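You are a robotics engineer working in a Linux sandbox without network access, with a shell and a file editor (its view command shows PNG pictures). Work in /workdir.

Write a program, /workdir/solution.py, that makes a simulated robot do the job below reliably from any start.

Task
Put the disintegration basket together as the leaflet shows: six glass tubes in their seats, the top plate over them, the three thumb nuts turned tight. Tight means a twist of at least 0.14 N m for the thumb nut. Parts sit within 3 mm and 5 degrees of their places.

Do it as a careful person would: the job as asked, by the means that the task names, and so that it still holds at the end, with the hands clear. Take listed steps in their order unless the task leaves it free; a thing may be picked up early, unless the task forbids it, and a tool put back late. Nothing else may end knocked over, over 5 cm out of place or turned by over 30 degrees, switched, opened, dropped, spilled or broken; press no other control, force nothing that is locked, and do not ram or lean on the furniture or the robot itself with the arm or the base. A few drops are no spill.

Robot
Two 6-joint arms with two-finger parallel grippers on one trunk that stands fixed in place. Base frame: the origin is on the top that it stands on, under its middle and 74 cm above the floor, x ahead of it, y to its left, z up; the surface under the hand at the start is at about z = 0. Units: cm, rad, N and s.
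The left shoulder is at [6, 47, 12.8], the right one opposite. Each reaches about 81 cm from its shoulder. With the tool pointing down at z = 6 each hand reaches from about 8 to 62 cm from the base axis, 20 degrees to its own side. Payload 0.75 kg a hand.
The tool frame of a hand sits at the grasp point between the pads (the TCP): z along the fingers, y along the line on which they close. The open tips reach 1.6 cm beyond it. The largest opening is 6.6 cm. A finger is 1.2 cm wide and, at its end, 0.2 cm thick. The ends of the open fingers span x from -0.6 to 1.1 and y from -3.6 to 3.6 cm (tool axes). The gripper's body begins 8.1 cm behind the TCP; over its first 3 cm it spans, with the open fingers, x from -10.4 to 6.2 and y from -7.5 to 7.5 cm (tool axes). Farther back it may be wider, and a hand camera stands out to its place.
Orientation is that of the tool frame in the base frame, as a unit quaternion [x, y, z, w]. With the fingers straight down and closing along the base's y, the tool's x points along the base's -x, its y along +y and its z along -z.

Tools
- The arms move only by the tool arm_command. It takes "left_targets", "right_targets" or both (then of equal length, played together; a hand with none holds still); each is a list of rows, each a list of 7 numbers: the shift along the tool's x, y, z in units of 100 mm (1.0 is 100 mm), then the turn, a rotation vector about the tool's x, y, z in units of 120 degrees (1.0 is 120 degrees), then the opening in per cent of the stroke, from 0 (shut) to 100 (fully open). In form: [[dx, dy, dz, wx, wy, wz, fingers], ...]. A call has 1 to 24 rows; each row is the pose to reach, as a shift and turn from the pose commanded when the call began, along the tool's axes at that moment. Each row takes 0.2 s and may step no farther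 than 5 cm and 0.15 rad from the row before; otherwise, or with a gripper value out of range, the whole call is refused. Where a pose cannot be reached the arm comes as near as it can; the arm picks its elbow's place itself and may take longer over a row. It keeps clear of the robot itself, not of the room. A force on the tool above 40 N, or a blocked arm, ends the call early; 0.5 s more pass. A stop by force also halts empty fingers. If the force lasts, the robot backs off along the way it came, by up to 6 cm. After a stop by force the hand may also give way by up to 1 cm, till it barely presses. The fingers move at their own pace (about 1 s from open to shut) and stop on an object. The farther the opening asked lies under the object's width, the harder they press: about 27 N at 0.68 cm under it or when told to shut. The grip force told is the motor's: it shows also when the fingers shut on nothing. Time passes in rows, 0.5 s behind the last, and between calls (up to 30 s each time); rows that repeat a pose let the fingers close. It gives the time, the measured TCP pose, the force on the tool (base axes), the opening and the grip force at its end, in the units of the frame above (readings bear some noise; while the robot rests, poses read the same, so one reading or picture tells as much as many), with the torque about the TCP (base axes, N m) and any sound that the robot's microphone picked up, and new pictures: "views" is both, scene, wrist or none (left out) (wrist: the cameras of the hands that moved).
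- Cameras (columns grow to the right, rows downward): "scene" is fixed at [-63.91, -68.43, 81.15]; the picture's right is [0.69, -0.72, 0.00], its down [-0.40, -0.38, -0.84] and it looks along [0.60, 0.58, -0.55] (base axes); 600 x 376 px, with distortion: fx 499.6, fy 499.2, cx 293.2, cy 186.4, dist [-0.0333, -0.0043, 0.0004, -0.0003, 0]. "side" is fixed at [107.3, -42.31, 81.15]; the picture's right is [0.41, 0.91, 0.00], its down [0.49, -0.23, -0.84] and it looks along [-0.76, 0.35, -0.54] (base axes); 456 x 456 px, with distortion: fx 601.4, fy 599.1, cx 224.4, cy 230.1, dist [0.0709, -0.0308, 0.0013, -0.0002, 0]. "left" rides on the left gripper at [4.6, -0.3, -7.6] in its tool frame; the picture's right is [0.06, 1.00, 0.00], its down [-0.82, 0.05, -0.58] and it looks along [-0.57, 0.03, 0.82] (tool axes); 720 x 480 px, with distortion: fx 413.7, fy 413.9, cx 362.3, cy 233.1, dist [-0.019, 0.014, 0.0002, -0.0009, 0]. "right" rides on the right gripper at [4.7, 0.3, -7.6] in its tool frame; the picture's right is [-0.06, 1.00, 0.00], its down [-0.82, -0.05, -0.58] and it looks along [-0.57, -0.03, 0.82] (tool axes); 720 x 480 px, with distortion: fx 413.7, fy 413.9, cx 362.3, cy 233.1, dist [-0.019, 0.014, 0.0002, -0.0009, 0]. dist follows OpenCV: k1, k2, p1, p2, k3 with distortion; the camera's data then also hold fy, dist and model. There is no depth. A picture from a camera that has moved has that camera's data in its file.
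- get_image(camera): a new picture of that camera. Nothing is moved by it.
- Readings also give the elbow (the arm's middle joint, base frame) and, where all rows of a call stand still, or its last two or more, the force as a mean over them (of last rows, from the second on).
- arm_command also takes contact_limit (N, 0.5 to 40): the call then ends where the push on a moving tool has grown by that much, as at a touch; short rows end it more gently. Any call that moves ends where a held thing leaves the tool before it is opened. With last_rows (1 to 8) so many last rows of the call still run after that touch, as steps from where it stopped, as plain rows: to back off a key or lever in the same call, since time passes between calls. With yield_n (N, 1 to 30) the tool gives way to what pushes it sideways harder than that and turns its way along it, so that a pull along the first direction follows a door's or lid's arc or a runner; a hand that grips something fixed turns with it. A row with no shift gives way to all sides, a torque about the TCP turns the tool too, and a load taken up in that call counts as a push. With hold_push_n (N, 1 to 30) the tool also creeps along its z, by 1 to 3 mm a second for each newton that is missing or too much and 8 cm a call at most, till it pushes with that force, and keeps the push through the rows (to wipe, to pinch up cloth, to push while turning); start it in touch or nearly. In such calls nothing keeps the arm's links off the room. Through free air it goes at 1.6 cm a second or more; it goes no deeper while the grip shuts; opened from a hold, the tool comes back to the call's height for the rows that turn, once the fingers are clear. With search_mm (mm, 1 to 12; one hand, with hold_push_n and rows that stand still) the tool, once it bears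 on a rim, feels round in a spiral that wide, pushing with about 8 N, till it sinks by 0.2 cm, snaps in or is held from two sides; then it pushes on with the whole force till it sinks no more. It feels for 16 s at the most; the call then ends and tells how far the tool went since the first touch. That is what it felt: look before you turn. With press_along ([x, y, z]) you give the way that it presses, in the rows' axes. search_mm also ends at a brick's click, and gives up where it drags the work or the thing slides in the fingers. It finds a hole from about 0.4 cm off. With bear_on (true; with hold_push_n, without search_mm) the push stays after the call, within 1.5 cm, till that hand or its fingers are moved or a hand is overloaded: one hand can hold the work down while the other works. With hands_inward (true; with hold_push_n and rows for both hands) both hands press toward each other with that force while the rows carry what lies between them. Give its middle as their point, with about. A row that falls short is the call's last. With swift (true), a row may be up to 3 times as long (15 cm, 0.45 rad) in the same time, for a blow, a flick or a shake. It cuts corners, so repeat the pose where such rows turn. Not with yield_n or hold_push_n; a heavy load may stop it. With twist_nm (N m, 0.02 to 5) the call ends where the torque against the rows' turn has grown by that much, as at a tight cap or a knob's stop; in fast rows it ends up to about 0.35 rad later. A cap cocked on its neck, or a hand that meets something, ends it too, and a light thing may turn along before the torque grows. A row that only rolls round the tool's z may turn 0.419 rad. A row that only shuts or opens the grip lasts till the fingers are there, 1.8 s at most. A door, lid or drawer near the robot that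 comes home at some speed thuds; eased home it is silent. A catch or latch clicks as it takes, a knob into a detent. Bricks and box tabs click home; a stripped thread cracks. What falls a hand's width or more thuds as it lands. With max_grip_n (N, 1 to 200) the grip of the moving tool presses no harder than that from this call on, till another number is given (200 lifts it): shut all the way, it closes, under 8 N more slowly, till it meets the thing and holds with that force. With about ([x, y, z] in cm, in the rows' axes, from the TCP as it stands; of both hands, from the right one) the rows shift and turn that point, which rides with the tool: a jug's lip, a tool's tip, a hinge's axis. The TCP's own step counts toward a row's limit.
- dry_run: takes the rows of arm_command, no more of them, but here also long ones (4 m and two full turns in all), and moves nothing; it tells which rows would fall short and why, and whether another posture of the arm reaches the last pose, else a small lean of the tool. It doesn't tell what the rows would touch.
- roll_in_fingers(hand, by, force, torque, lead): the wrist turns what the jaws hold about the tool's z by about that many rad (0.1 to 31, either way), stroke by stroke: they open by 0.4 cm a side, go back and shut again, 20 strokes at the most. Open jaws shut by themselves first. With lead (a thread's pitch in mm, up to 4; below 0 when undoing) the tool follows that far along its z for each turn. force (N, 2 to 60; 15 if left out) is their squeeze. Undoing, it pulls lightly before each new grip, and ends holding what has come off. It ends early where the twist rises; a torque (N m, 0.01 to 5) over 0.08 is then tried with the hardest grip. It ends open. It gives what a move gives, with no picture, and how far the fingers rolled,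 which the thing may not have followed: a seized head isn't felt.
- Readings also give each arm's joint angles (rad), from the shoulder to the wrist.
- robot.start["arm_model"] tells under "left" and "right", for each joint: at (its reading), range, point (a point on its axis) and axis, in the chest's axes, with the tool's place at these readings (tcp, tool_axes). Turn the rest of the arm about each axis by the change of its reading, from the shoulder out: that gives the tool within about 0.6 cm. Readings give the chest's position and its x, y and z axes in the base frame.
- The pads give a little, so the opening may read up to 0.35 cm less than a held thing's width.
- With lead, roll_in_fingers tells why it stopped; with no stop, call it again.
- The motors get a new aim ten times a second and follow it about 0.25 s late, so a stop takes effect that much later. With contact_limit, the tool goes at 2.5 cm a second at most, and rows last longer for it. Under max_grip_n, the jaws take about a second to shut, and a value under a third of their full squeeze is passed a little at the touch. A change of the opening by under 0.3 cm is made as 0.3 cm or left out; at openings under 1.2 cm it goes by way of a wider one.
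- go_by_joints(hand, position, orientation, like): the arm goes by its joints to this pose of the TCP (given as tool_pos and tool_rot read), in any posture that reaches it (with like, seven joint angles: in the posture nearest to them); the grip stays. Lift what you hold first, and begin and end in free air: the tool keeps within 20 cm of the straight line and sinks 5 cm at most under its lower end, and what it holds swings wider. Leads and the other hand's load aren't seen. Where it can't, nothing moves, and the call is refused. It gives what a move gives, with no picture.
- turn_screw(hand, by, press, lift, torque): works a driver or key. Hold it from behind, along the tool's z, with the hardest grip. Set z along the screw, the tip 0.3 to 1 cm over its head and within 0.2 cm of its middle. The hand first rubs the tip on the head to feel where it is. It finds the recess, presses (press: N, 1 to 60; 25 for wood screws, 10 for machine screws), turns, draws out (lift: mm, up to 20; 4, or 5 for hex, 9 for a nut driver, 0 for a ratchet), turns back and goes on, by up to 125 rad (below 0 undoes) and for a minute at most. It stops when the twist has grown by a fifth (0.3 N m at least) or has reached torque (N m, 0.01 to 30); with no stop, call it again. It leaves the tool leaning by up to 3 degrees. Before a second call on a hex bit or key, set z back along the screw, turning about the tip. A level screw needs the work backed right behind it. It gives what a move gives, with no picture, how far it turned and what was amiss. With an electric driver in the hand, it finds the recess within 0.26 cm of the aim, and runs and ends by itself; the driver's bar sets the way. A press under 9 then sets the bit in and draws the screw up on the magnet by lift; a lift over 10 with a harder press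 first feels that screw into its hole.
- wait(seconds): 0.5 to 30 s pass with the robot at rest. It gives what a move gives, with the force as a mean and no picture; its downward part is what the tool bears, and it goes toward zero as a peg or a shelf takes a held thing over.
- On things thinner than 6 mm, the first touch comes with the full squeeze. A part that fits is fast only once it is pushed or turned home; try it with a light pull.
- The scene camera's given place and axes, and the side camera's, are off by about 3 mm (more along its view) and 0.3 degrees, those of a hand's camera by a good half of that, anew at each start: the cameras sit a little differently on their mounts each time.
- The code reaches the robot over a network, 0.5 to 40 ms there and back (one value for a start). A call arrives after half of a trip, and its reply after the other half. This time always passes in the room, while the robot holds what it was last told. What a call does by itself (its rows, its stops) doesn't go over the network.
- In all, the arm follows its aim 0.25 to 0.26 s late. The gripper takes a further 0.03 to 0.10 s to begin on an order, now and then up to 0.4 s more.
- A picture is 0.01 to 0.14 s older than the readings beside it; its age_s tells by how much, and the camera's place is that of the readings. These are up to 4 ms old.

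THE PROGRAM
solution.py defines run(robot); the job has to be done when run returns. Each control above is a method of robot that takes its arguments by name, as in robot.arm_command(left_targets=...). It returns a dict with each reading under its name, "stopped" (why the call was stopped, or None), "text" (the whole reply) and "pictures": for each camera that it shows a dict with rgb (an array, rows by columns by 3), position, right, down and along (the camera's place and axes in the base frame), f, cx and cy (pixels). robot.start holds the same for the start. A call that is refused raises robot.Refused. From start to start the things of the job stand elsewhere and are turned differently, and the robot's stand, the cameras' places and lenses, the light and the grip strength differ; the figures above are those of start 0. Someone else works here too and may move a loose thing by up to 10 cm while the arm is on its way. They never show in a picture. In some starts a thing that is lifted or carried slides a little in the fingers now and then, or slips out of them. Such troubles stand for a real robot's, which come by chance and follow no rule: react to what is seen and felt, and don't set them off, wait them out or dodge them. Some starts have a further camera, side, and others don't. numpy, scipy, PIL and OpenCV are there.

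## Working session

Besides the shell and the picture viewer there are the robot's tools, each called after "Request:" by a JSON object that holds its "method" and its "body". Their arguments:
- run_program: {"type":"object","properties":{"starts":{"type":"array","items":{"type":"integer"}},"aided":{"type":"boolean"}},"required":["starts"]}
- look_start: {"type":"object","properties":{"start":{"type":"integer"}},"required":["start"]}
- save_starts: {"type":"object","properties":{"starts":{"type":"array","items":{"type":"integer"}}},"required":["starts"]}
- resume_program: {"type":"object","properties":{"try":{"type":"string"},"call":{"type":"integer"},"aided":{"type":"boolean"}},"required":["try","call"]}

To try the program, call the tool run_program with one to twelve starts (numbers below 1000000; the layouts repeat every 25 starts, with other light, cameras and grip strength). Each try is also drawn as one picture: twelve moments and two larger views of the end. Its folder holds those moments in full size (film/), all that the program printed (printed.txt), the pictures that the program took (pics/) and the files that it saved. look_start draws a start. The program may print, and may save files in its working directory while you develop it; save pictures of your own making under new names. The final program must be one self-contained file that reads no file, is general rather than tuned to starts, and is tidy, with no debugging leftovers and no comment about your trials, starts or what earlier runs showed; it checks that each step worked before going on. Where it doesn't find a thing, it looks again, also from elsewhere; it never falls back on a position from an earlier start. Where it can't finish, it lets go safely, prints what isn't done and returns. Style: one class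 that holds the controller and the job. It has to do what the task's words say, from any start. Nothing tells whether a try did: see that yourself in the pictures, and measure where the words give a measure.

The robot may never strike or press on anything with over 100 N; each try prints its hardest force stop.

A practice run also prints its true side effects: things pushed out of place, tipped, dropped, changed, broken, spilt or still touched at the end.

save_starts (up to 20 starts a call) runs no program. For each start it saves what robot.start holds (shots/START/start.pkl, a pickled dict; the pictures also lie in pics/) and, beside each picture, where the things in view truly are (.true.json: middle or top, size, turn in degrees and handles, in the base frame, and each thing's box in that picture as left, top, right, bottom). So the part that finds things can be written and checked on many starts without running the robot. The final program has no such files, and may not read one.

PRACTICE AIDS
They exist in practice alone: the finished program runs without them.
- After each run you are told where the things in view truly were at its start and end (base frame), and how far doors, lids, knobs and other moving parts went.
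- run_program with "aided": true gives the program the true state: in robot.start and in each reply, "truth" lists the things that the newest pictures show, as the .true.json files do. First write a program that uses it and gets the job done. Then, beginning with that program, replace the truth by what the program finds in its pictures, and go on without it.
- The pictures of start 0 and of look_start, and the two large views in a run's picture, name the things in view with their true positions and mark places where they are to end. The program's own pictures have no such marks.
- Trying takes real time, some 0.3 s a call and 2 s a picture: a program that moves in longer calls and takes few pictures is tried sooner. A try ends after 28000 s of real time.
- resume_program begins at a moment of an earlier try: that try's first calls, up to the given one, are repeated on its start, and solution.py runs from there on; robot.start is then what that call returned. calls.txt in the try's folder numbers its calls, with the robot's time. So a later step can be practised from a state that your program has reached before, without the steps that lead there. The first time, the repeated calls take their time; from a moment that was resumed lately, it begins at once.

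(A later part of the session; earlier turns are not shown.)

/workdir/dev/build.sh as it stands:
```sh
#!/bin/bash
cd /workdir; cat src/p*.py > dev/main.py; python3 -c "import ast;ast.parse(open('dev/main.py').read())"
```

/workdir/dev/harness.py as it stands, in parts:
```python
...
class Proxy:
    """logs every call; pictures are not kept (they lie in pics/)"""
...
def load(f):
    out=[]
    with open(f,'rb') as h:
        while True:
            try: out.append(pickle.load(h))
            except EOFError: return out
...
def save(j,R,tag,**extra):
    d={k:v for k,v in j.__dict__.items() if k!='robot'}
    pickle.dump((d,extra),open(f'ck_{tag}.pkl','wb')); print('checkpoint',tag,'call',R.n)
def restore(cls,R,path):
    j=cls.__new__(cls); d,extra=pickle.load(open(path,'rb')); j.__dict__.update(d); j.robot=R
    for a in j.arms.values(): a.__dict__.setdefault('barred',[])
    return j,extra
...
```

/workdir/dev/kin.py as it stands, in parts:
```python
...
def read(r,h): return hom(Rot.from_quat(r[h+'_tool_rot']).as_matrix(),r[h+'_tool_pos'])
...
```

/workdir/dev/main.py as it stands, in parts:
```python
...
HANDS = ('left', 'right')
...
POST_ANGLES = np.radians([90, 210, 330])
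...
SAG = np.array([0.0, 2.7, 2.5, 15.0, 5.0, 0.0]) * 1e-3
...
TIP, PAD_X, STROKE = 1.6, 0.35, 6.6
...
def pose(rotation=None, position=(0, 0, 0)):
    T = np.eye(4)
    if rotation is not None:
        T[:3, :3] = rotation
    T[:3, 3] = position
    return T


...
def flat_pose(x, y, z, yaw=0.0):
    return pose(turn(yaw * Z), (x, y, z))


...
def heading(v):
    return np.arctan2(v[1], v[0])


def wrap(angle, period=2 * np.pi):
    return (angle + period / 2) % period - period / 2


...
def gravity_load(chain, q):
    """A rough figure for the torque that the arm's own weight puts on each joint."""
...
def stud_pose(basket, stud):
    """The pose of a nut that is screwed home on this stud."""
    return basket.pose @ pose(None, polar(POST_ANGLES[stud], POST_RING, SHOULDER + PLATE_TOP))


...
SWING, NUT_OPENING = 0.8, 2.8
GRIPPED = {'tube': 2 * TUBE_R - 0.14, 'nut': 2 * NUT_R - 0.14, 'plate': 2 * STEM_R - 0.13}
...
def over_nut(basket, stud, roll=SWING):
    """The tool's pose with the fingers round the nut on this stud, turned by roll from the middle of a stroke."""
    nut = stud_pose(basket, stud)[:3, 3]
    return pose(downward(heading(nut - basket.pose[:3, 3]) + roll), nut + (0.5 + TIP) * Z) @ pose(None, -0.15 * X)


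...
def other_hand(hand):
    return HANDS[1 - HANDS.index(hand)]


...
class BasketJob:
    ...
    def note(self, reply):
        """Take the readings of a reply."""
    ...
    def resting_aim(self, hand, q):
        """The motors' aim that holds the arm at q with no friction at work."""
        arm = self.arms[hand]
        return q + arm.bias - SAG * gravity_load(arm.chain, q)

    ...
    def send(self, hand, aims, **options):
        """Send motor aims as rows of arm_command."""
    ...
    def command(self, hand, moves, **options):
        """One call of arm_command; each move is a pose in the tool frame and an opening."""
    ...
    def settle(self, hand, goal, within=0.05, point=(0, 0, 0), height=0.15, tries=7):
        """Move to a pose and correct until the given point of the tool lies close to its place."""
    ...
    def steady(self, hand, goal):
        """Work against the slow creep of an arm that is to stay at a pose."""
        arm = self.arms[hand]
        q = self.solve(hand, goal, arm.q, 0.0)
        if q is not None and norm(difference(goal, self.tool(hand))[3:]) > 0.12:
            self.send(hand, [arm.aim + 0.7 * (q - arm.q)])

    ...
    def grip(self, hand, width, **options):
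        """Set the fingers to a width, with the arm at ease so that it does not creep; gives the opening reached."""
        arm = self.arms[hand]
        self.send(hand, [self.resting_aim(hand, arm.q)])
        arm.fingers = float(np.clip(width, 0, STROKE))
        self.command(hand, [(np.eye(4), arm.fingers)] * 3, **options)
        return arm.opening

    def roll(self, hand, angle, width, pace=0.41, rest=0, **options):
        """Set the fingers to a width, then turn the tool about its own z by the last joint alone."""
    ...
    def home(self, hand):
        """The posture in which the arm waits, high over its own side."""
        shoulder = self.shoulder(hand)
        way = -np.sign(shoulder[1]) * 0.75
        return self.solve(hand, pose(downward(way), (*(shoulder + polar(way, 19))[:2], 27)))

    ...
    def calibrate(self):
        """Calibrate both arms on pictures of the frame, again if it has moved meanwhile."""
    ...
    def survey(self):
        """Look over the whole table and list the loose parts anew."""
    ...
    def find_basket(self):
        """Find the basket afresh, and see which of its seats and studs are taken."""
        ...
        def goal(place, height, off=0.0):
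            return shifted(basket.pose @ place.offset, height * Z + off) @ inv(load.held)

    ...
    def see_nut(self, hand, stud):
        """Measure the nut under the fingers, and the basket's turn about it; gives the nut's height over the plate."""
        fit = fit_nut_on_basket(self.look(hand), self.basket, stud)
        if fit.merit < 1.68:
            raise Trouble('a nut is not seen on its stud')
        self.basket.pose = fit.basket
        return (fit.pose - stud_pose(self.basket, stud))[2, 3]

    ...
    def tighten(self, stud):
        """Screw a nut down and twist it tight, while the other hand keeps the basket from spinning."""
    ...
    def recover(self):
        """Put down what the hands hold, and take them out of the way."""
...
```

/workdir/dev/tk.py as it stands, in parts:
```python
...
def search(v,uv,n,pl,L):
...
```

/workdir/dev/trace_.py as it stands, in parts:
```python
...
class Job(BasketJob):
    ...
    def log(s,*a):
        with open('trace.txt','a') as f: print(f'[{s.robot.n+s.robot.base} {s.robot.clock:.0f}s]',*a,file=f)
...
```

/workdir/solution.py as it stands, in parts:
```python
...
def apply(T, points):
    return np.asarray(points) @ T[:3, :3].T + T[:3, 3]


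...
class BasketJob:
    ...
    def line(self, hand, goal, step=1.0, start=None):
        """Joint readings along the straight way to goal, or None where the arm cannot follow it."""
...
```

View /workdir/runs/046_start117/film.png

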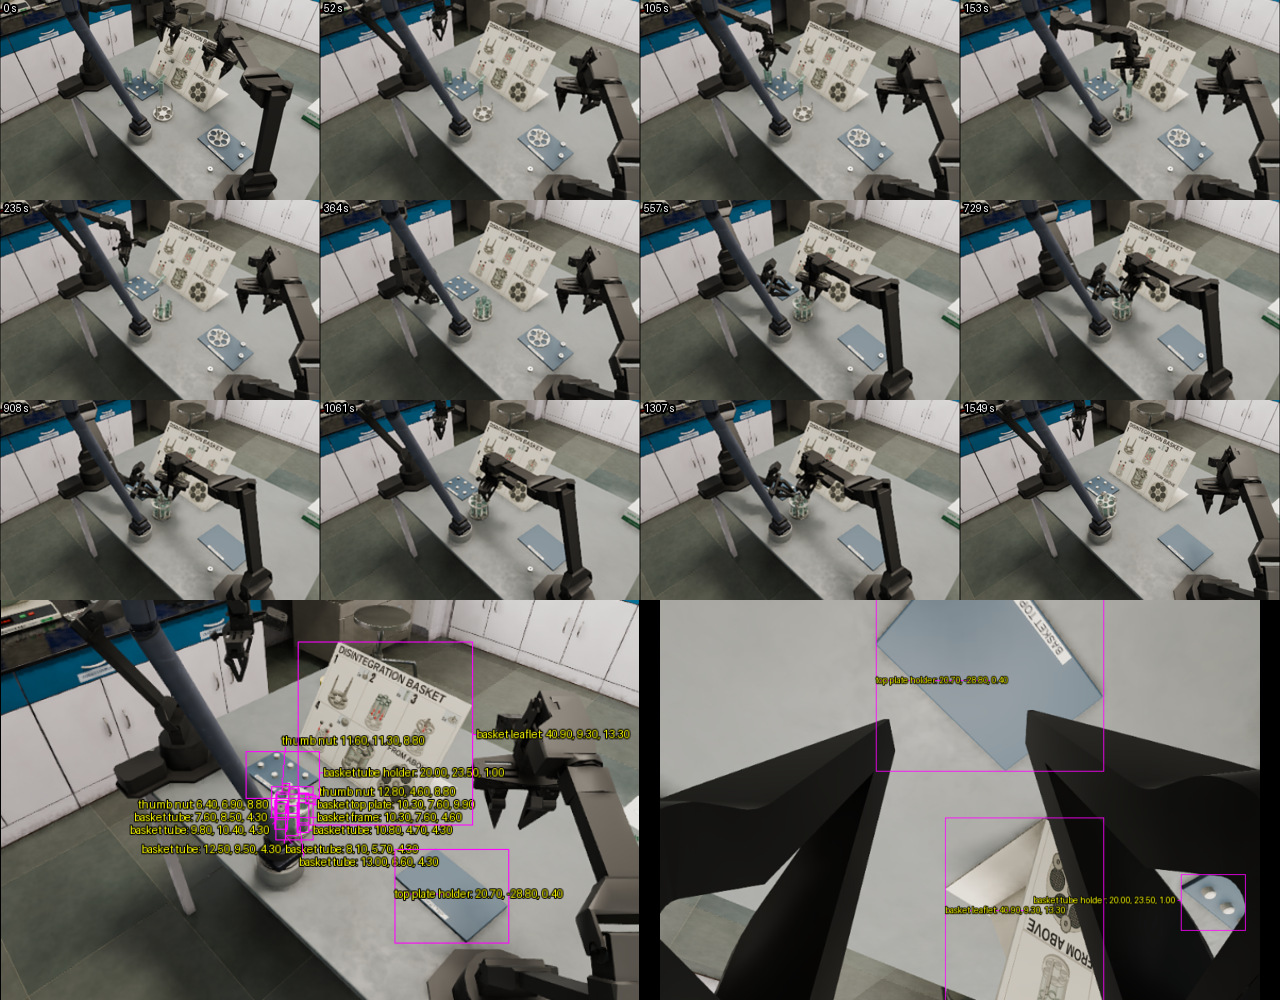

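```bash
cd /workdir; cat > /tmp/ends.py <<'E'
import numpy as np
# frame x,y,yaw ; tubes ; plate x,y,yaw ; nuts
E={100:((16.6,4.9,-5),[(15,2.5),(18.3,7.2),(19.5,4.6),(15.4,7.5),(17.9,2.2),(13.8,5.2)],(16.6,4.9,115),[(13.1,3.2),(17,8.8),(19.9,2.6)]),
101:((18.6,3.4,-10),[(20.4,5.6),(16.7,1.2),(21.4,2.9),(15.7,3.9),(19.5,.7),(17.6,6.1)],(18.6,3.4,-130),[(21.6,.8),(19.2,7.3),(14.9,2)]),
102:((17.1,3.2,121),[(18.5,5.8),(18.6,.8),(14.2,3.2),(15.6,5.7),(15.7,.7),(20,3.3)],(17.1,3.2,1),[(20.5,1.3),(17,7.2),(13.7,1.2)]),
104:((20.3,3.8,107),[(18.3,1.6),(21.1,1),(23.1,3.1),(22.2,5.9),(17.5,4.4),(19.4,6.6)],(20.3,3.8,-133),[(16.5,2.6),(23.2,1.1),(21.2,7.6)]),
108:((16.4,4.1,94),[(16.7,1.2),(13.9,5.4),(16.3,7),(19.1,2.8),(14.1,2.5),(18.9,5.7)],(16.4,4.1,-146),[(18.7,.8),(12.5,3.8),(18.2,7.7)]),
110:((18.2,-1.5,36),[(17.9,1.4),(18.6,-4.4),(15.6,-.3),(20.9,-2.6),(15.9,-3.2),(20.6,.2)],(18.2,-1.5,-84),[(22.2,-1),(16.7,-5.1),(15.9,1.7)]),
114:((16.3,4.4,-111),[(14.5,6.6),(19.2,4.9),(13.5,3.9),(15.3,1.7),(18.2,2.2),(17.3,7.1)],(16.3,4.4,9),[(15.7,8.3),(20,3),(13.3,1.9)]),
117:((10.3,7.6,100),[(7.6,8.5),(10.8,4.7),(8.1,5.7),(9.8,10.4),(12.5,9.5),(13,6.6)],(10.3,7.6,-140),[(12.8,4.6),(11.6,11.3),(6.4,6.9)]),
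122:((15.6,5.2,-131),[(14.6,8),(18.4,4.7),(16.5,2.5),(13.7,3.1),(12.7,5.8),(17.5,7.4)],(15.6,5.2,-131),[(18.6,2.6),(16.4,9.1),(11.9,3.9)]),
124:((14,3.7,-123),[(15.6,6.1),(11.1,3.9),(12.4,1.3),(12.7,6.3),(15.3,1.2),(16.9,3.6)],(14,3.7,117),[(14.2,7.7),(17.3,1.6),(10.5,2)])}
for s,(f,T,p,N) in E.items():
    ring=lambda r,A:np.array([(f[0]+r*np.cos(a),f[1]+r*np.sin(a)) for a in np.radians(np.array(A)+f[2])])
    d=lambda P,R:np.linalg.norm(np.array(P)[:,None]-R,axis=2).min(0).max()*10
    print(s,'worst tube %.1f mm, nut %.1f mm, plate %.1f mm / %d deg'%(d(T,ring(2.88,range(0,360,60))),d(N,ring(3.95,(90,210,330))),10*np.hypot(p[0]-f[0],p[1]-f[1]),(p[2]-f[2]+60)%120-60))
E
python3 /tmp/ends.py; grep -n "tighten\|stroke\|nut height" runs/045_start53/trace.txt | cut -c1-230 | head -60
```

```text
100 worst tube 1.2 mm, nut 0.9 mm, plate 0.0 mm / 0 deg
101 worst tube 0.9 mm, nut 0.9 mm, plate 0.0 mm / 0 deg
102 worst tube 0.8 mm, nut 0.6 mm, plate 0.0 mm / 0 deg
104 worst tube 1.0 mm, nut 0.5 mm, plate 0.0 mm / 0 deg
108 worst tube 1.2 mm, nut 0.9 mm, plate 0.0 mm / 0 deg
110 worst tube 1.1 mm, nut 1.1 mm, plate 0.0 mm / 0 deg
114 worst tube 1.0 mm, nut 0.7 mm, plate 0.0 mm / 0 deg
117 worst tube 0.9 mm, nut 0.5 mm, plate 0.0 mm / 0 deg
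122 worst tube 1.0 mm, nut 0.5 mm, plate 0.0 mm / 0 deg
124 worst tube 0.7 mm, nut 1.0 mm, plate 0.0 mm / 0 deg
147:[375 438s]  tighten
154:[403 489s]   nut height 0.52 yaw 112 (([21.0, -4.0, 9.3], 39.0, 0), [([17.9, -1.5, 4.6], 111.0)])
155:[407 492s]   nut height 0.53 yaw 112 (([21.0, -4.0, 9.3], 39.0, 0), [([17.9, -1.5, 4.6], 111.0)])
159:[425 511s]   nut height 0.55 yaw 112 (([21.0, -4.0, 9.3], 39.0, 0), [([17.9, -1.5, 4.6], 111.0)])
161:[428 513s]   nut height 0.55 yaw 112 (([21.0, -4.0, 9.3], 39.0, 0), [([17.9, -1.5, 4.6], 111.0)])
163:[438 528s]   nut height 0.48 yaw 114 (([21.3, -4.0, 9.2], 123.0, 0), [([18.2, -1.6, 4.6], 112.0)])
165:[447 543s]   nut height 0.43 yaw 112 (([21.3, -4.0, 9.2], -151.0, 0), [([18.2, -1.6, 4.6], 112.0)])
167:[457 558s]   nut height 0.35 yaw 114 (([21.2, -4.0, 9.1], -65.0, 0), [([18.2, -1.5, 4.6], 112.0)])
169:[466 573s]   nut height 0.32 yaw 112 (([21.3, -3.9, 9.0], 22.0, 0), [([18.2, -1.4, 4.6], 112.0)])
171:[477 589s]   nut height 0.25 yaw 112 (([21.2, -3.9, 9.0], 110.0, 0), [([18.1, -1.4, 4.6], 111.0)])
173:[486 603s]   nut height 0.19 yaw 114 (([21.2, -3.9, 8.9], -163.0, 0), [([18.1, -1.5, 4.6], 112.0)])
175:[496 619s]   nut height 0.12 yaw 114 (([21.1, -3.9, 8.9], -76.0, 0), [([18.0, -1.5, 4.6], 112.0)])
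177:[506 633s]   nut height 0.10 yaw 112 (([21.2, -4.1, 8.8], 130.0, 0), [([18.1, -1.6, 4.6], 111.0)])
180:[515 648s]   stroke stopped ask 0.200 angle 0.9 twist -0.110 open 1.84 stopped in row 6 (right hand): the torque grew by the amount asked; th
181:[516 648s]   nut height 0.06 yaw 104 (([20.7, -4.1, 8.8], -5.0, 0), [([18.0, -1.3, 4.6], 104.0)])
184:[525 658s]   stroke stopped ask 0.200 angle 0.9 twist -0.110 open 1.84 stopped in row 4 (right hand): the torque grew by the amount asked; th
185:[526 658s]   nut height 0.05 yaw 104 (([20.8, -3.9, 8.8], -16.0, 0), [([18.0, -1.1, 4.6], 104.0)])
205:[583 732s]  tighten
206:[586 740s]   nut height 0.49 yaw 91 (([14.8, 0.1, 9.3], -138.0, 0), [([18.8, 0.2, 4.6], 91.0)])
207:[590 743s]   nut height 0.46 yaw 91 (([14.8, 0.1, 9.3], -138.0, 0), [([18.8, 0.2, 4.6], 91.0)])
211:[600 755s]   nut height 0.48 yaw 91 (([14.8, 0.1, 9.3], -138.0, 0), [([18.8, 0.2, 4.6], 91.0)])
213:[603 757s]   nut height 0.46 yaw 91 (([14.9, 0.1, 9.3], -138.0, 0), [([18.8, 0.2, 4.6], 91.0)])
215:[613 773s]   nut height 0.39 yaw 91 (([15.0, 0.1, 9.2], -51.0, 0), [([18.9, 0.1, 4.6], 91.0)])
217:[622 787s]   nut height 0.33 yaw 91 (([15.0, 0.1, 9.2], 34.0, 0), [([18.9, 0.2, 4.6], 90.0)])
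219:[631 801s]   nut height 0.30 yaw 91 (([14.9, 0.2, 9.1], 118.0, 0), [([18.8, 0.2, 4.6], 90.0)])
221:[641 817s]   nut height 0.24 yaw 89 (([15.0, 0.3, 9.0], -152.0, 0), [([18.9, 0.3, 4.6], 90.0)])
223:[650 832s]   nut height 0.15 yaw 91 (([15.0, 0.3, 9.0], -65.0, 0), [([19.0, 0.3, 4.6], 90.0)])
225:[660 846s]   nut height 0.11 yaw 91 (([14.9, 0.2, 8.9], 141.0, 0), [([18.9, 0.2, 4.6], 90.0)])
227:[669 858s]   nut height 0.08 yaw 91 (([14.9, 0.2, 8.9], -12.0, 0), [([18.8, 0.2, 4.6], 90.0)])
229:[679 872s]   nut height 0.06 yaw 91 (([14.8, 0.2, 8.9], -164.0, 0), [([18.8, 0.2, 4.6], 90.0)])
231:[688 884s]   nut height 0.01 yaw 91 (([14.9, 0.3, 8.8], 46.0, 0), [([18.8, 0.3, 4.6], 90.0)])
233:[697 899s]   stroke hard ask 0.200 angle 0.9 twist 0.130 open 1.84 
234:[698 899s]   nut height -0.03 yaw 91 (([14.8, 0.2, 8.8], -100.0, 0), [([18.8, 0.2, 4.6], 89.0)])
237:[707 912s]   stroke stopped ask 0.200 angle 0.9 twist -0.030 open 1.84 stopped in row 6 (right hand): the torque grew by the amount asked; th
238:[708 912s]   nut height -0.05 yaw 89 (([14.7, 0.2, 8.8], 179.0, 0), [([18.7, 0.2, 4.6], 89.0)])
241:[716 921s]   stroke stopped ask 0.200 angle 0.9 twist -0.150 open 1.8 stopped in row 4 (right hand): the torque grew by the amount asked; th
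242:[717 921s]   nut height -0.04 yaw 89 (([14.5, 0.4, 8.8], 169.0, 0), [([18.4, 0.3, 4.6], 89.0)])
267:[794 1026s]  tighten
274:[826 1084s]   nut height 0.48 yaw 60 (([21.9, 2.5, 9.3], 158.0, 0), [([18.5, 0.5, 4.6], 61.0)])
275:[831 1088s]   nut height 0.56 yaw 60 (([21.9, 2.5, 9.3], 158.0, 0), [([18.5, 0.5, 4.6], 61.0)])
279:[844 1102s]   nut height 0.50 yaw 60 (([21.9, 2.5, 9.3], 158.0, 0), [([18.5, 0.5, 4.6], 61.0)])
281:[847 1104s]   nut height 0.48 yaw 60 (([21.9, 2.6, 9.3], 158.0, 0), [([18.5, 0.6, 4.6], 61.0)])
283:[860 1123s]   nut height 0.48 yaw 62 (([21.9, 2.8, 9.2], -118.0, 0), [([18.6, 0.7, 4.6], 61.0)])
285:[870 1138s]   nut height 0.38 yaw 60 (([22.1, 2.7, 9.2], -31.0, 0), [([18.7, 0.8, 4.6], 60.0)])
287:[879 1152s]   nut height 0.33 yaw 60 (([22.0, 2.8, 9.1], 55.0, 0), [([18.6, 0.8, 4.6], 60.0)])
289:[889 1168s]   nut height 0.33 yaw 60 (([22.0, 2.8, 9.0], 141.0, 0), [([18.6, 0.8, 4.6], 60.0)])
291:[898 1182s]   nut height 0.21 yaw 60 (([22.0, 2.8, 9.0], -133.0, 0), [([18.6, 0.8, 4.6], 61.0)])
293:[908 1197s]   nut height 0.18 yaw 62 (([22.1, 2.8, 8.9], -47.0, 0), [([18.7, 0.8, 4.6], 61.0)])
295:[917 1212s]   nut height 0.11 yaw 62 (([22.1, 2.8, 8.9], 40.0, 0), [([18.7, 0.8, 4.6], 61.0)])
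297:[926 1225s]   nut height 0.08 yaw 60 (([22.1, 2.7, 8.8], -113.0, 0), [([18.7, 0.7, 4.6], 60.0)])
299:[934 1235s]   stroke hard ask 0.200 angle 0.9 twist 0.140 open 1.87 
300:[935 1235s]   nut height 0.06 yaw 60 (([22.1, 2.6, 8.8], 155.0, 0), [([18.7, 0.6, 4.6], 60.0)])
302:[941 1244s]   stroke hard ask 0.200 angle 0.9 twist 0.110 open 1.84 
303:[942 1244s]   nut height 0.05 yaw 64 (([21.9, 2.8, 8.8], 108.0, 0), [([18.6, 0.5, 4.6], 64.0)])
305:[947 1252s]   stroke hard ask 0.200 angle 0.9 twist 0.250 open 1.84 
306:[948 1252s]   nut height 0.03 yaw 70 (([21.8, 2.8, 8.8], 73.0, 0), [([18.7, 0.3, 4.6], 69.0)])
309:[953 1257s]   stroke stopped ask 0.185 angle 0.9 twist -0.100 open 1.84 stopped in row 4 (left hand): the torque grew by the amount asked; the
310:[954 1257s]   nut height 0.06 yaw 54 (([21.4, 2.1, 8.8], 58.0, 0), [([17.7, 0.5, 4.6], 54.0)])
313:[963 1267s]   stroke stopped ask 0.170 angle 0.9 twist -0.070 open 1.8 stopped in row 4 (left hand): the torque grew by the amount asked; the
314:[964 1267s]   nut height 0.05 yaw 56 (([21.5, 1.7, 8.8], 48.0, 0), [([17.9, 0.0, 4.6], 56.0)])
```

```bash
cd /workdir; python3 - <<'E'
import glob,re
from PIL import Image,ImageDraw
ims=[]
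for s in (100,101,102,104,108,110,114,117,122,124):
    f=sorted(glob.glob(f'runs/046_start{s}/pics/*.png'),key=lambda f:int(re.findall(r'(\d+)_[a-z]+\.png',f)[0]))[-1]
    im=Image.open(f).convert('RGB').crop((170,0,570,340)); ImageDraw.Draw(im).text((4,4),str(s),fill=(255,255,0)); ims.append(im)
W=Image.new('RGB',(1600,1020))
for k,im in enumerate(ims): W.paste(im,(400*(k%4),340*(k//4)))
W.save('v/ends046.png')
E
ls -la v/ends046.png
```

```text
-rw-r--r-- 1 agent agent 1813207 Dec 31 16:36 v/ends046.png
```

View /workdir/v/ends046.png

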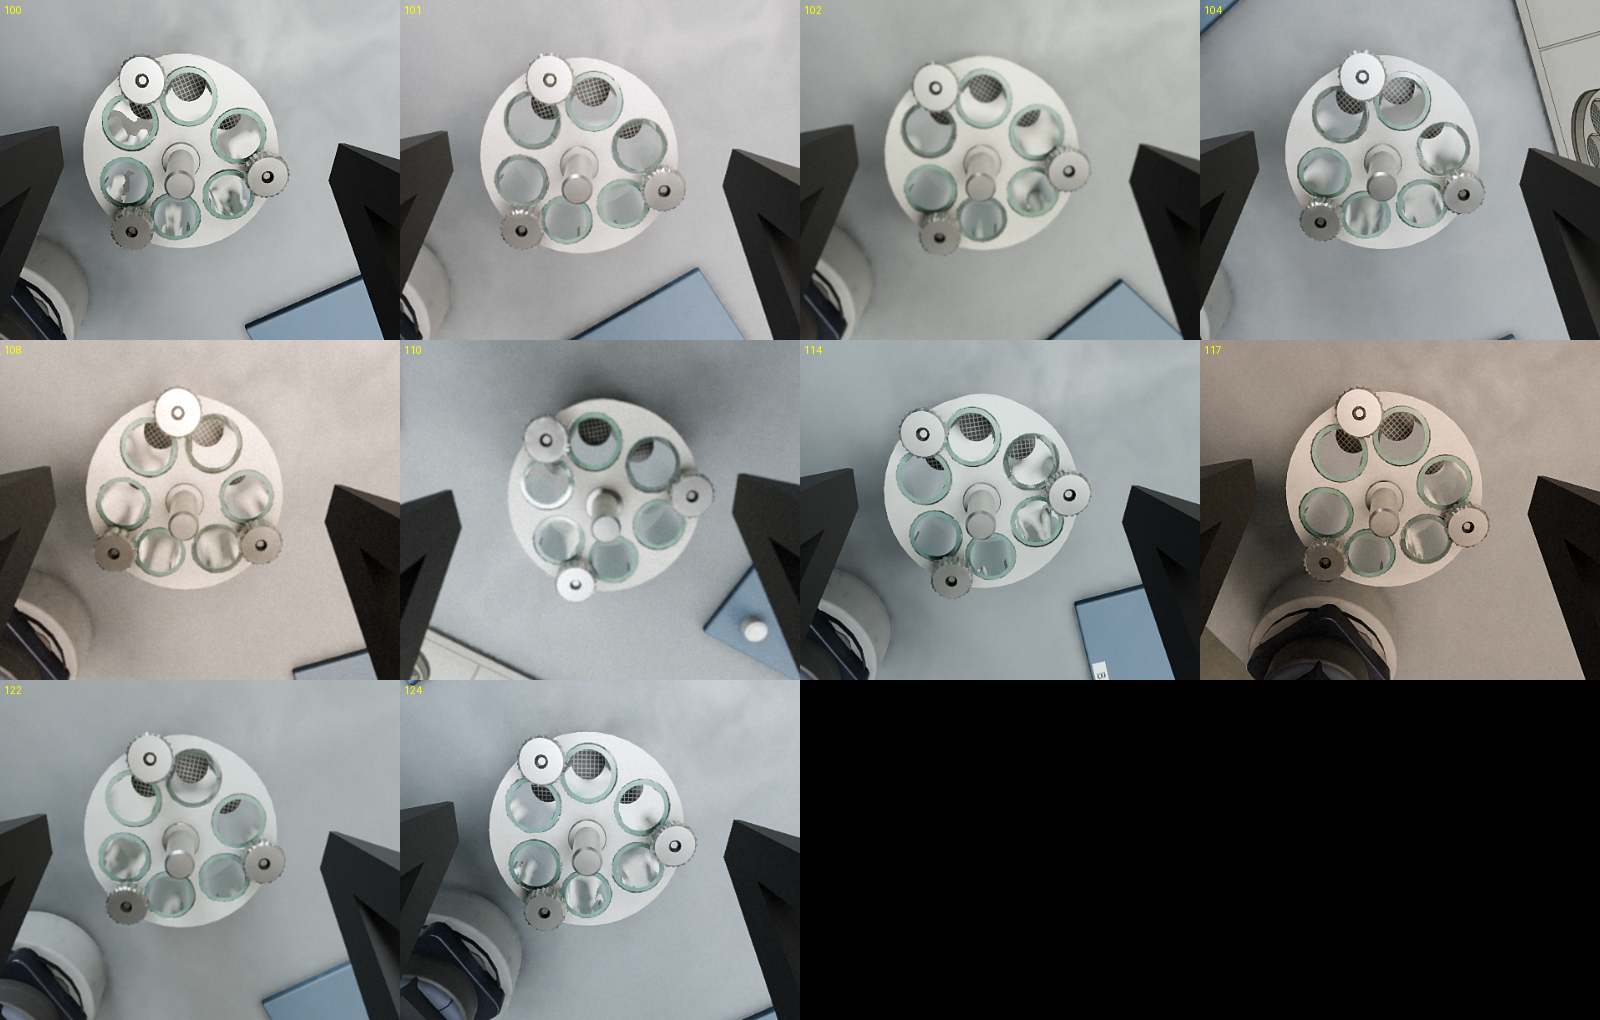

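```bash
cd /workdir; cat > /tmp/rel.py <<'E'
import re,glob
for f in sorted(glob.glob('runs/045_start*/trace.txt')):
    out=[];cur=None;last=None;tag=''
    for l in open(f):
        if l.rstrip().endswith(' tighten'):
            cur=[];out.append(cur);last=None;tag=''
        elif m:=re.search(r'stroke (\w+) ask ([\d.]+) angle [\d.]+ twist ([-\d.]+)',l):
            tag=m[1][:2].upper()+(m[2][1:5] if m[1]=='stopped' else '('+m[3][:5]+')')
        elif (m:=re.search(r'nut height.*\(\(\[[^\]]*\], ([-\d.]+), \d+\), \[\(\[[^\]]*\], ([-\d.]+)\)',l)) and cur is not None:
            rel=float(m[1])-float(m[2])
            if last is not None and tag: cur.append(f'{tag}:{(last-rel+30)%360-30:.0f}')
            last=rel;tag=''
    for c in out: print(f[14:16],' '.join(c))
E
python3 /tmp/rel.py
```

```text
53 ST.200:128 ST.200:11
53 HA(0.130):145 ST.200:81 ST.200:10
53 HA(0.140):92 HA(0.110):51 HA(0.250):40 ST.185:0 ST.170:12
56 HA(0.180):96 ST.200:13
56 ST.200:113 ST.200:4
56 HA(0.210):122 ST.200:28 ST.200:2
57 ST.200:22 ST.200:7
57 ST.200:19 ST.200:3
57 HA(0.150):271 ST.200:21 ST.200:7
61 ST.200:91
61 
61 
61 
61 ST.200:3 ST.200:0
61 ST.200:64 ST.200:16
61 ST.200:88 ST.200:1
62 HA(0.140):265 ST.200:46 ST.200:17
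62 
62 HA(0.190):29 ST.200:22 ST.200:0
62 HA(0.210):74 ST.200:21 ST.200:5
65 HA(0.240):98 ST.200:11 ST.200:0
65 HA(0.210):32 ST.200:6 ST.200:1
65 HA(0.280):56 ST.200:5 ST.200:0
66 HA(0.150):28 ST.200:17
66 ST.200:1 ST.200:0
66 HA(0.130):141 ST.200:24 ST.200:1
66 
66 HA(0.190):20
66 ST.200:0
66 
66 ST.200:-1 ST.200:1
68 
68 HA(0.190):128 ST.200:6 ST.200:4
68 HA(0.210):136 ST.200:16 ST.200:6
68 HA(0.120):46 ST.200:40 ST.200:10
69 HA(0.170):18 ST.200:1 ST.200:0
69 HA(0.210):138 ST.200:18 ST.200:0
69 HA(0.220):96 ST.200:7 ST.200:0
70 HA(0.170):101
70 ST.200:9 ST.200:3
70 HA(0.170):28 ST.200:7 ST.200:1
70 HA(0.150):44 HA(0.190):17 ST.200:0 HA(0.160):1 ST.170:1
71 HA(0.150):12 HA(0.140):7 ST.200:0 ST.185:1
71 HA(0.170):120 HA(0.150):23 ST.200:0
71 
71 HA(0.180):26 HA(0.190):17 ST.200:1 ST.185:0
73 HA(0.180):35 ST.200:61 ST.200:5
73 ST.200:137 ST.200:40
73 ST.200:123 HA(0.200):30 ST.200:1
```

Request:
{"method": "save_starts", "body": {"starts": [100,101,102,104,108,110,114,117,122,124]}}

```text
shots/100: start.pkl, pics/000_scene.true.json, pics/000_right.true.json, pics/000_left.true.json, pics/000_side.true.json
shots/101: start.pkl, pics/000_scene.true.json, pics/000_right.true.json, pics/000_left.true.json, pics/000_side.true.json
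shots/102: start.pkl, pics/000_scene.true.json, pics/000_right.true.json, pics/000_left.true.json, pics/000_side.true.json
shots/104: start.pkl, pics/000_scene.true.json, pics/000_right.true.json, pics/000_left.true.json, pics/000_side.true.json
shots/108: start.pkl, pics/000_scene.true.json, pics/000_right.true.json, pics/000_left.true.json, pics/000_side.true.json
shots/110: start.pkl, pics/000_scene.true.json, pics/000_right.true.json, pics/000_left.true.json, pics/000_side.true.json
shots/114: start.pkl, pics/000_scene.true.json, pics/000_right.true.json, pics/000_left.true.json, pics/000_side.true.json
shots/117: start.pkl, pics/000_scene.true.json, pics/000_right.true.json, pics/000_left.true.json, pics/000_side.true.json
shots/122: start.pkl, pics/000_scene.true.json, pics/000_right.true.json, pics/000_left.true.json, pics/000_side.true.json
shots/124: start.pkl, pics/000_scene.true.json, pics/000_right.true.json, pics/000_left.true.json, pics/000_side.true.json
```

```bash
cd /workdir; cp solution.py bak/solution_046.py; cat runs/046_start100/pics/007_left.json | head -c 900; echo; ls runs/046_start100/pics | head -14; cat dev/use.sh dev/e30.py; grep -n "def make_view" -A14 src/p3_vision.py; grep -n "def over_nut" -B3 -A8 src/*.py; python3 - <<'E'
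import sys; sys.path.insert(0,'dev')
from harness import load
L=load('runs/045_start53/log.pkl')
for k in range(505,527):
    n,a,r=L[k]; t=[(x['name'][:9],x['yaw']) for x in r.get('truth') or [] if 'nut' in x['name'] or 'frame' in x['name']]
    print(k,n,t,r.get('right_ft_torque'),(r.get('right_joint angles') or [0])[-1],r.get('right_opening'))
E
```

```text
{"position": [17.4, 9.11, 29.54], "right": [0.9403, 0.3404, 0.0026], "down": [0.2951, -0.8188, 0.4925], "along": [0.1697, -0.4623, -0.8703], "f": 413.7, "cx": 362.3, "cy": 233.1, "fy": 413.9, "dist": [-0.019, 0.014, 0.0002, -0.0009, 0], "model": "radial", "age_s": 0.02}
000_left.json
000_left.png
000_right.json
000_right.png
000_scene.json
000_scene.png
000_side.json
000_side.png
007_left.json
007_left.png
010_left.json
010_left.png
012_left.json
012_left.png
#!/bin/bash
cd /workdir; dev/build.sh; printf "import sys; sys.path.insert(0,'/workdir/dev')\nfrom $1 import run\n" > solution.py
from trace_ import *
def run(robot): go(robot,most=2,ck=open('/workdir/dev/ck.txt').read().strip())
4:def make_view(picture):
5-    rgb = np.asarray(picture['rgb'], np.uint8)
6-    axes = np.array([picture['right'], picture['down'], picture['along']], float).T
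7-    return Record(rgb=rgb, pose=pose(nearest_rotation(axes), picture['position']),
8-                  focal=np.array([picture['f'], picture.get('fy', picture['f'])]),
9-                  centre=np.array([picture['cx'], picture['cy']]),
10-                  dist=np.array(picture.get('dist', np.zeros(5)), float))
11-
12-
13-def blur(image, sigma):
14-    return cv2.GaussianBlur(image, (0, 0), sigma)
15-
16-
17-def layers(view):
18-    """Brightness, greenness and blueness of the picture, each lightly smoothed."""
src/p4z_grips.py-15-            for tool in tools for opening in openings]
src/p4z_grips.py-16-
src/p4z_grips.py-17-
src/p4z_grips.py:18:def over_nut(basket, stud, roll=SWING):
src/p4z_grips.py-19-    """The tool's pose with the fingers round the nut on this stud, turned by roll from the middle of a stroke."""
src/p4z_grips.py-20-    nut = stud_pose(basket, stud)[:3, 3]
src/p4z_grips.py-21-    return pose(downward(heading(nut - basket.pose[:3, 3]) + roll), nut + (0.5 + TIP) * Z) @ pose(None, -0.15 * X)
src/p4z_grips.py-22-
src/p4z_grips.py-23-
src/p4z_grips.py-24-def slanting_grips(part, axis, up, centres, insets, openings, width, rolls=(0, 0.3, -0.3)):
src/p4z_grips.py-25-    """Grips across a level axis of the part, with which it can be put down so that its direction up points upward."""
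src/p4z_grips.py-26-    T, floor = part.pose, (PART_SKIN[part.kind] @ up).min()
505 arm_command [('basket fr', 111.0), ('thumb nut', 36.0), ('thumb nut', -44.0), ('thumb nut', 130.0)] [0.08, 0.08, -0.01] 1.819 2.84
506 get_image [('basket fr', 111.0), ('thumb nut', 36.0), ('thumb nut', -44.0), ('thumb nut', 130.0)] None 0 None
507 arm_command [('basket fr', 111.0), ('thumb nut', 36.0), ('thumb nut', -44.0), ('thumb nut', 130.0)] [0.03, 0.09, -0.02] 1.817 2.84
508 arm_command [('basket fr', 111.0), ('thumb nut', 36.0), ('thumb nut', -44.0), ('thumb nut', 130.0)] [0.0, 0.12, -0.02] 1.817 2.84
509 arm_command [('basket fr', 110.0), ('thumb nut', 36.0), ('thumb nut', -44.0), ('thumb nut', 78.0)] [-0.17, 0.07, 0.0] 2.71 1.87
510 arm_command [('basket fr', 110.0), ('thumb nut', 36.0), ('thumb nut', -44.0), ('thumb nut', 78.0)] [0.04, 0.08, -0.02] 1.826 2.77
511 arm_command [('basket fr', 109.0), ('thumb nut', 36.0), ('thumb nut', -44.0), ('thumb nut', 27.0)] [0.18, 0.04, 0.08] 2.709 1.8
512 arm_command [('basket fr', 109.0), ('thumb nut', 36.0), ('thumb nut', -44.0), ('thumb nut', 27.0)] [0.08, 0.12, -0.03] 1.827 2.81
513 arm_command [('basket fr', 103.0), ('thumb nut', 36.0), ('thumb nut', -44.0), ('thumb nut', -5.0)] [0.12, -0.02, -0.11] 2.655 1.84
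514 arm_command [('basket fr', 104.0), ('thumb nut', 36.0), ('thumb nut', -44.0), ('thumb nut', -5.0)] [-0.16, 0.06, -0.07] 2.651 1.84
515 arm_command [('basket fr', 104.0), ('thumb nut', 36.0), ('thumb nut', -44.0), ('thumb nut', -5.0)] [-0.1, 0.13, -0.01] 2.649 2.81
516 get_image [('basket fr', 104.0), ('thumb nut', 36.0), ('thumb nut', -44.0), ('thumb nut', -5.0)] None 0 None
517 arm_command [('basket fr', 104.0), ('thumb nut', 36.0), ('thumb nut', -44.0), ('thumb nut', -5.0)] [-0.05, 0.12, -0.04] 2.649 2.81
518 arm_command [('basket fr', 104.0), ('thumb nut', 36.0), ('thumb nut', -44.0), ('thumb nut', -4.0)] [-0.24, 0.14, -0.05] 1.812 2.84
519 arm_command [('basket fr', 105.0), ('thumb nut', 36.0), ('thumb nut', -44.0), ('thumb nut', -4.0)] [0.04, 0.13, -0.04] 1.813 2.81
520 arm_command [('basket fr', 105.0), ('thumb nut', 36.0), ('thumb nut', -44.0), ('thumb nut', -4.0)] [0.13, -0.07, -0.01] 1.815 2.81
521 arm_command [('basket fr', 105.0), ('thumb nut', 36.0), ('thumb nut', -44.0), ('thumb nut', -4.0)] [0.33, -0.1, 0.01] 1.82 2.81
522 arm_command [('basket fr', 105.0), ('thumb nut', 36.0), ('thumb nut', -44.0), ('thumb nut', -4.0)] [-0.02, 0.12, -0.05] 1.822 2.81
523 arm_command [('basket fr', 104.0), ('thumb nut', 36.0), ('thumb nut', -44.0), ('thumb nut', -16.0)] [0.13, 0.01, -0.11] 2.224 1.84
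524 arm_command [('basket fr', 104.0), ('thumb nut', 36.0), ('thumb nut', -44.0), ('thumb nut', -16.0)] [0.39, -0.05, -0.05] 2.22 1.84
525 arm_command [('basket fr', 104.0), ('thumb nut', 36.0), ('thumb nut', -44.0), ('thumb nut', -16.0)] [0.36, 0.0, -0.08] 2.215 2.81
526 get_image [('basket fr', 104.0), ('thumb nut', 36.0), ('thumb nut', -44.0), ('thumb nut', -16.0)] None 0 None
```

```bash
cd /workdir; cat > dev/recal.py <<'E'
"""rebuild calibration + survey of an untraced try from its pictures"""
import sys,glob,re,json,pickle
sys.path.insert(0,'/workdir/dev')
from PIL import Image
from main import *
run,s=sys.argv[1],sys.argv[2]
P=[p for p in sorted(glob.glob(f'/workdir/runs/{run}_start{s}/pics/*.png'),key=lambda f:int(re.findall(r'(\d+)_[a-z]+\.png',f)[0])) if '/000_' not in p]
class Fake:
    start=pickle.load(open(f'/workdir/shots/{s}/start.pkl','rb')); k=0
    def get_image(f,camera):
        p=P[f.k]; f.k+=1; assert camera in p.split('/')[-1],(camera,p)
        return {'pictures':{camera:dict(json.load(open(p[:-3]+'json')),rgb=np.array(Image.open(p).convert('RGB')))}}
class J(BasketJob):
    def travel(j,hand,goal,opening=None): j.arms[hand].q=goal.copy()
    def adjust_arms(j,S):
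        r=super().adjust_arms(S); print('misfit %.2f'%r[1],end=' '); return r
j=J(Fake()); j.calibrate(); j.survey()
print(s,j.basket.pose[:3,3].round(2),np.degrees(heading(j.basket.pose[:3,0])).round(),len(j.boards),[p.kind[0] for p in j.parts])
pickle.dump(({k:v for k,v in j.__dict__.items() if k!='robot'},{}),open(f'/workdir/dev/cal_{run}_{s}.pkl','wb'))
E
for s in 100 101 102 104 108 110 114 117 122 124; do echo $s; done | OMP_NUM_THREADS=1 xargs -P2 -n1 python3 dev/recal.py 046 2>&1 | tail -30
cat > dev/e40.py <<'E'
"""gauge the nuts of a finished try: turn each on slowly, note the twist at which it moves"""
from trace_ import *
class Gauge(Job):
    def rel(s,stud):
        p=stud_pose(s.basket,stud)[:3,3]; T=s.robot.truth
        n=min((t for t in T if t['name']=='thumb nut'),key=lambda t:norm(t['centre']-p))
        f=[t for t in T if t['name']=='basket frame'] or [t for t in T if t['name']=='basket top plate']
        return n['yaw']-f[0]['yaw']
    def screw(s,hand,stud,second,fork):
        basket,arm=s.basket,s.arms[hand]
        square=wrap(POST_ANGLES[stud]-POST_ANGLES[second])/4
        s.see_nut(hand,stud); s.steady(other_hand(hand),fork)
        s.settle(hand,over_nut(basket,stud,min(square+0.65,SWING))@flat_pose(-0.2,0,0,0),0.1,(0,0,TIP),0.12)
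        s.send(hand,[s.resting_aim(hand,arm.q)])
        free=[]
        for _ in range(6): s.roll(hand,0.02,NUT_OPENING,rest=3); free.append(arm.twist)
        r0=s.rel(stud); s.command(hand,[(np.eye(4),0)]*3); arm.fingers=0; rows=[]
        try:
            for k in range(45):
                s.roll(hand,0.02,0,rest=3)
                adv=(r0-s.rel(stud)+180)%360-180; rows.append((round(float(arm.twist),2),int(adv)))
                if adv>=8 or arm.twist>0.36 or abs(arm.opening-GRIPPED['nut'])>0.25: break
            s.roll(hand,-min(1.2*arm.twist,0.25),0)
        except Trouble as t: rows.append(str(t)[:60])
        s.grip(hand,NUT_OPENING)
        print('nut',stud,hand,'free %.3f'%np.mean(free[1:]),' '.join(f'{r[0]:.2f}/{r[1]}' if type(r) is tuple else r for r in rows))
def run(robot):
    R=Proxy(robot); R.base=0; cal,x,y,yaw=open('/workdir/dev/gauge.txt').read().split()
    j,_=restore(Gauge,R,f'/workdir/dev/cal_{cal}.pkl'); j.until=None; j.troubles=0; j.most=3
    for a in j.arms.values(): a.q=a.q.copy()
    j.note(robot.wait(seconds=0.5))
    for a in j.arms.values(): a.aim,a.in_step,a.bias,a.fingers=a.q-SAG*gravity_load(a.chain,a.q),False,np.zeros(6),STROKE
    b=j.basket; b.pose=flat_pose(float(x),float(y),0,np.radians(float(yaw))); b.filled=set(range(6)); b.capped=True; b.nuts={0,1,2}; b.tight={0,1,2}
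    j.parts=[b]
    for h in HANDS: j.travel(h,j.home(h),STROKE)
    j.find_basket()
    for stud in range(3):
        for _ in range(3):
            try: j.tighten(stud); break
            except Trouble as t:
                print('trouble',t); j.setbacks+=1; j.recover(); j.find_basket()
E
echo "046_100 16.6 4.9 -5" > dev/gauge.txt; dev/use.sh e40; cmp dev/main.py bak/solution_046.py && echo same
```

```text
misfit 0.79 100 [18.81  5.99  0.  ] 51.0 8 ['b', 'p', 't', 't', 't', 't', 't', 't', 'n', 'n', 'n']
misfit 0.91 101 [22.85  9.36  0.  ] 28.0 8 ['b', 'p', 't', 't', 't', 't', 't', 't', 'n', 'n', 'n']
misfit 0.82 102 [21.45  4.04  0.  ] 17.0 8 ['b', 'p', 't', 't', 't', 't', 't', 't', 'n', 'n', 'n']
misfit 0.65 104 [21.11  1.88  0.  ] 22.0 8 ['b', 'p', 't', 't', 't', 't', 't', 't', 'n', 'n', 'n']
misfit 0.62 108 [14.85  4.39  0.  ] 110.0 8 ['b', 'p', 't', 't', 't', 't', 't', 't', 't', 'n', 'n', 'n']
misfit 0.75 110 [24.36 -6.83  0.  ] 107.0 8 ['b', 'p', 't', 't', 't', 't', 't', 't', 'n', 'n', 'n']
misfit 0.50 114 [21.28  5.63  0.  ] 9.0 8 ['b', 'p', 't', 't', 't', 't', 't', 't', 'n', 'n', 'n']
misfit 1.01 117 [16.12  1.39  0.  ] 88.0 8 ['b', 'p', 't', 't', 't', 't', 't', 't', 'n', 'n', 'n']
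misfit 0.81 122 [14.55  8.34  0.  ] 7.0 8 ['b', 'p', 't', 't', 't', 't', 't', 't', 'n', 'n', 'n']
misfit 0.90 124 [16.71  2.81  0.  ] 74.0 8 ['b', 'p', 't', 't', 't', 't', 't', 't', 'n', 'n', 'n']
same
```

Request:
{"method": "resume_program", "body": {"try": "046_start100", "call": 1092, "aided": true}}

```text
start 100: the program ran to its end; ended at 2189 s after 431 calls; force stops 0; side effects: none; picture: runs/048_start100/film.png
truly, at the start (base frame, cm): basket frame middle [18.9, 6.1, 4.6], turned 51.0 degrees; basket tube middle [10.4, 35.1, 3.9], turned -117.0 degrees; basket tube middle [17.6, 31.0, 4.7], turned 21.0 degrees; basket tube middle [19.8, 24.6, 4.7], turned -4.0 degrees; basket tube middle [23.9, 25.4, 4.7], turned -173.0 degrees; basket tube middle [16.6, 14.1, 1.8], turned 180.0 degrees; basket tube middle [14.8, 23.9, 4.7], turned 28.0 degrees; basket top plate middle [24.5, -13.9, 3.2], turned 163.0 degrees; thumb nut middle [8.4, -31.9, 0.6], turned 158.0 degrees; thumb nut middle [22.5, -31.0, 1.0], turned 174.0 degrees; thumb nut middle [15.5, -21.3, 1.4], turned -13.0 degrees; basket leaflet middle [49.1, -0.2, 13.3], turned -101.0 degrees; basket tube holder middle [20.0, 28.5, 1.0], turned -90.0 degrees; top plate holder middle [20.0, -20.5, 0.4], turned -90.0 degrees
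truly, at the end (base frame, cm): basket frame middle [17.5, 2.9, 4.6], turned 30.0 degrees; basket tube middle [17.5, 0.0, 4.3], turned 147.0 degrees; basket tube middle [17.4, 5.8, 4.3], turned -107.0 degrees; basket tube middle [19.9, 4.4, 4.3], turned -19.0 degrees; basket tube middle [14.9, 4.4, 4.3], turned 110.0 degrees; basket tube middle [20.0, 1.5, 4.3], turned -132.0 degrees; basket tube middle [14.9, 1.5, 4.3], turned 55.0 degrees; basket top plate middle [17.5, 2.9, 9.8], turned 150.0 degrees; thumb nut middle [15.5, -0.5, 8.8], turned 79.0 degrees; thumb nut middle [15.5, 6.3, 8.8], turned 114.0 degrees; thumb nut middle [21.4, 3.0, 8.8], turned 18.0 degrees; basket tube holder middle [20.0, 28.5, 1.0], turned -90.0 degrees; top plate holder middle [20.0, -20.5, 0.4], turned -90.0 degrees
nut 0 right free 0.010 0.14/0 0.16/1 0.15/1 0.19/1 0.20/1 0.24/2 0.22/2 0.16/2 0.21/2 0.15/2 0.28/2 0.25/3 0.22/3 0.25/3 0.27/4 0.17/4 0.26/5 0.20/5 0.23/5 0.19/5 0.17/5 0.17/6 0.15/6 0.15/6 0.17/6 0.17/6 0.09/6 0.11/6 0.10/6 0.10/6 0.09/6 0.07/6 0.06/6 0.00/6 0.04/6 0.10/6 0.12/6 0.13/6 0.14/6 0.19/7 0.17/7 0.19/6 0.24/7 0.26/7 0.20/8
nut 1 right free 0.012 0.01/0 0.02/0 0.05/0 0.01/0 -0.01/1 0.03/1 0.07/1 0.10/0 0.09/0 0.15/1 0.13/1 0.18/1 0.14/2 0.18/2 0.18/3 0.19/3 0.09/4 0.14/4 0.20/4 0.18/6 0.21/7 0.18/6 0.19/7 0.21/8
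nut 2 right free 0.023 0.10/0 0.09/0 0.14/0 0.08/0 0.07/0 0.13/0 0.06/0 0.07/0 0.03/0 0.02/0 0.04/0 0.03/0 0.02/0 0.12/0 0.16/0 0.18/0 0.18/1 0.17/0 0.21/1 0.20/1 0.18/0 0.23/1 0.17/1 0.24/1 0.27/1 0.26/1 0.28/2 0.19/2 0.28/2 0.23/2 0.25/3 0.23/3 0.23/3 0.19/3 0.19/3 0.22/3 0.17/3 0.20/3 0.15/3 0.14/2 0.14/2 0.09/3 0.11/3 0.10/3 0.10/3
```

```bash
cd /workdir; cp bak/solution_046.py solution.py; cat > dev/turns.py <<'E'
import sys,glob,numpy as np,pickle
sys.path.insert(0,'/workdir/dev')
from harness import load
from scipy.spatial.transform import Rotation
def nuts(run):
    L=load(f'/workdir/runs/{run}/log.pkl'); S={}
    for k,(n,a,r) in enumerate(L):
        T=r.get('truth') or []
        F=[t for t in T if t['name']=='basket frame']
        if not F: continue
        f=F[0]
        for t in T:
            if t['name']!='thumb nut' or not 8.5<t['centre'][2]<9.45: continue
            d=np.array(t['centre'][:2])-f['centre'][:2]
            if abs(np.hypot(*d)-3.95)>0.25: continue
            stud=int(round((np.degrees(np.arctan2(d[1],d[0]))-f['yaw']-90)/120))%3
            s=S.setdefault(stud,dict(last=None,total=0,pts=[],z=[]))
            rel=t['yaw']-f['yaw']
            step=0 if s['last'] is None else (s['last']-rel+150)%360-150
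            s['total']+=step; s['last']=rel; s['z'].append((s['total'],t['centre'][2]))
            if 'twist_nm' in a:
                h='left' if 'left_targets' in a else 'right'
                if np.linalg.norm(np.array(r[h+'_tool_pos'][:2])-t['centre'][:2])<3.4:
                    tw=-Rotation.from_quat(r[h+'_tool_rot']).apply([0,0,1])@r[h+'_ft_torque']
                    s['pts'].append((s['total'],tw,bool(r['stopped']),step,k))
    return S
if __name__=='__main__':
    import cv2
    im=np.full((600,1500,3),255,np.uint8); rng=np.random.default_rng(0); out={}
    for d in sorted(glob.glob('/workdir/runs/'+sys.argv[1]+'_start*')):
        run=d.split('/')[-1]; S=nuts(run); out[run]=S
        print(run,[int(s['total']) for s in S.values()])
        for s in S.values():
            c=tuple(int(x) for x in rng.integers(0,200,3)); P=[(int(1400-(s['total']-p[0])*2),int(500-p[1]*1200)) for p in s['pts'] if not p[2]]
            for p in P: cv2.circle(im,p,4,c,-1)
    for v in (0,.1,.14,.2,.3): cv2.line(im,(0,int(500-v*1200)),(1500,int(500-v*1200)),(180,180,180)); cv2.putText(im,str(v),(2,int(498-v*1200)),0,.5,0)
    for a in range(0,700,50): cv2.line(im,(1400-2*a,0),(1400-2*a,600),(220,220,220)); cv2.putText(im,str(-a),(1400-2*a,590),0,.5,0)
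    cv2.imwrite('/workdir/v/turns.png',im); pickle.dump(out,open('/tmp/turns.pkl','wb'))
E
python3 dev/turns.py 045
```

```text
045_start53 [2207, 2211, 2266]
045_start56 [2201, 2205, 2210]
045_start57 [2211, 2208, 2210]
045_start61 [2199, 1979, 1977]
045_start62 [2221, 2217, 2275]
045_start65 [2201, 2204, 2265]
045_start66 [2249, 2211, 2209]
045_start68 [2206, 2211, 2303]
045_start69 [2215, 2213, 2204]
045_start70 [2215, 2201, 2252]
045_start71 [2217, 2215, 2206]
045_start73 [2202, 2242, 2252]
```

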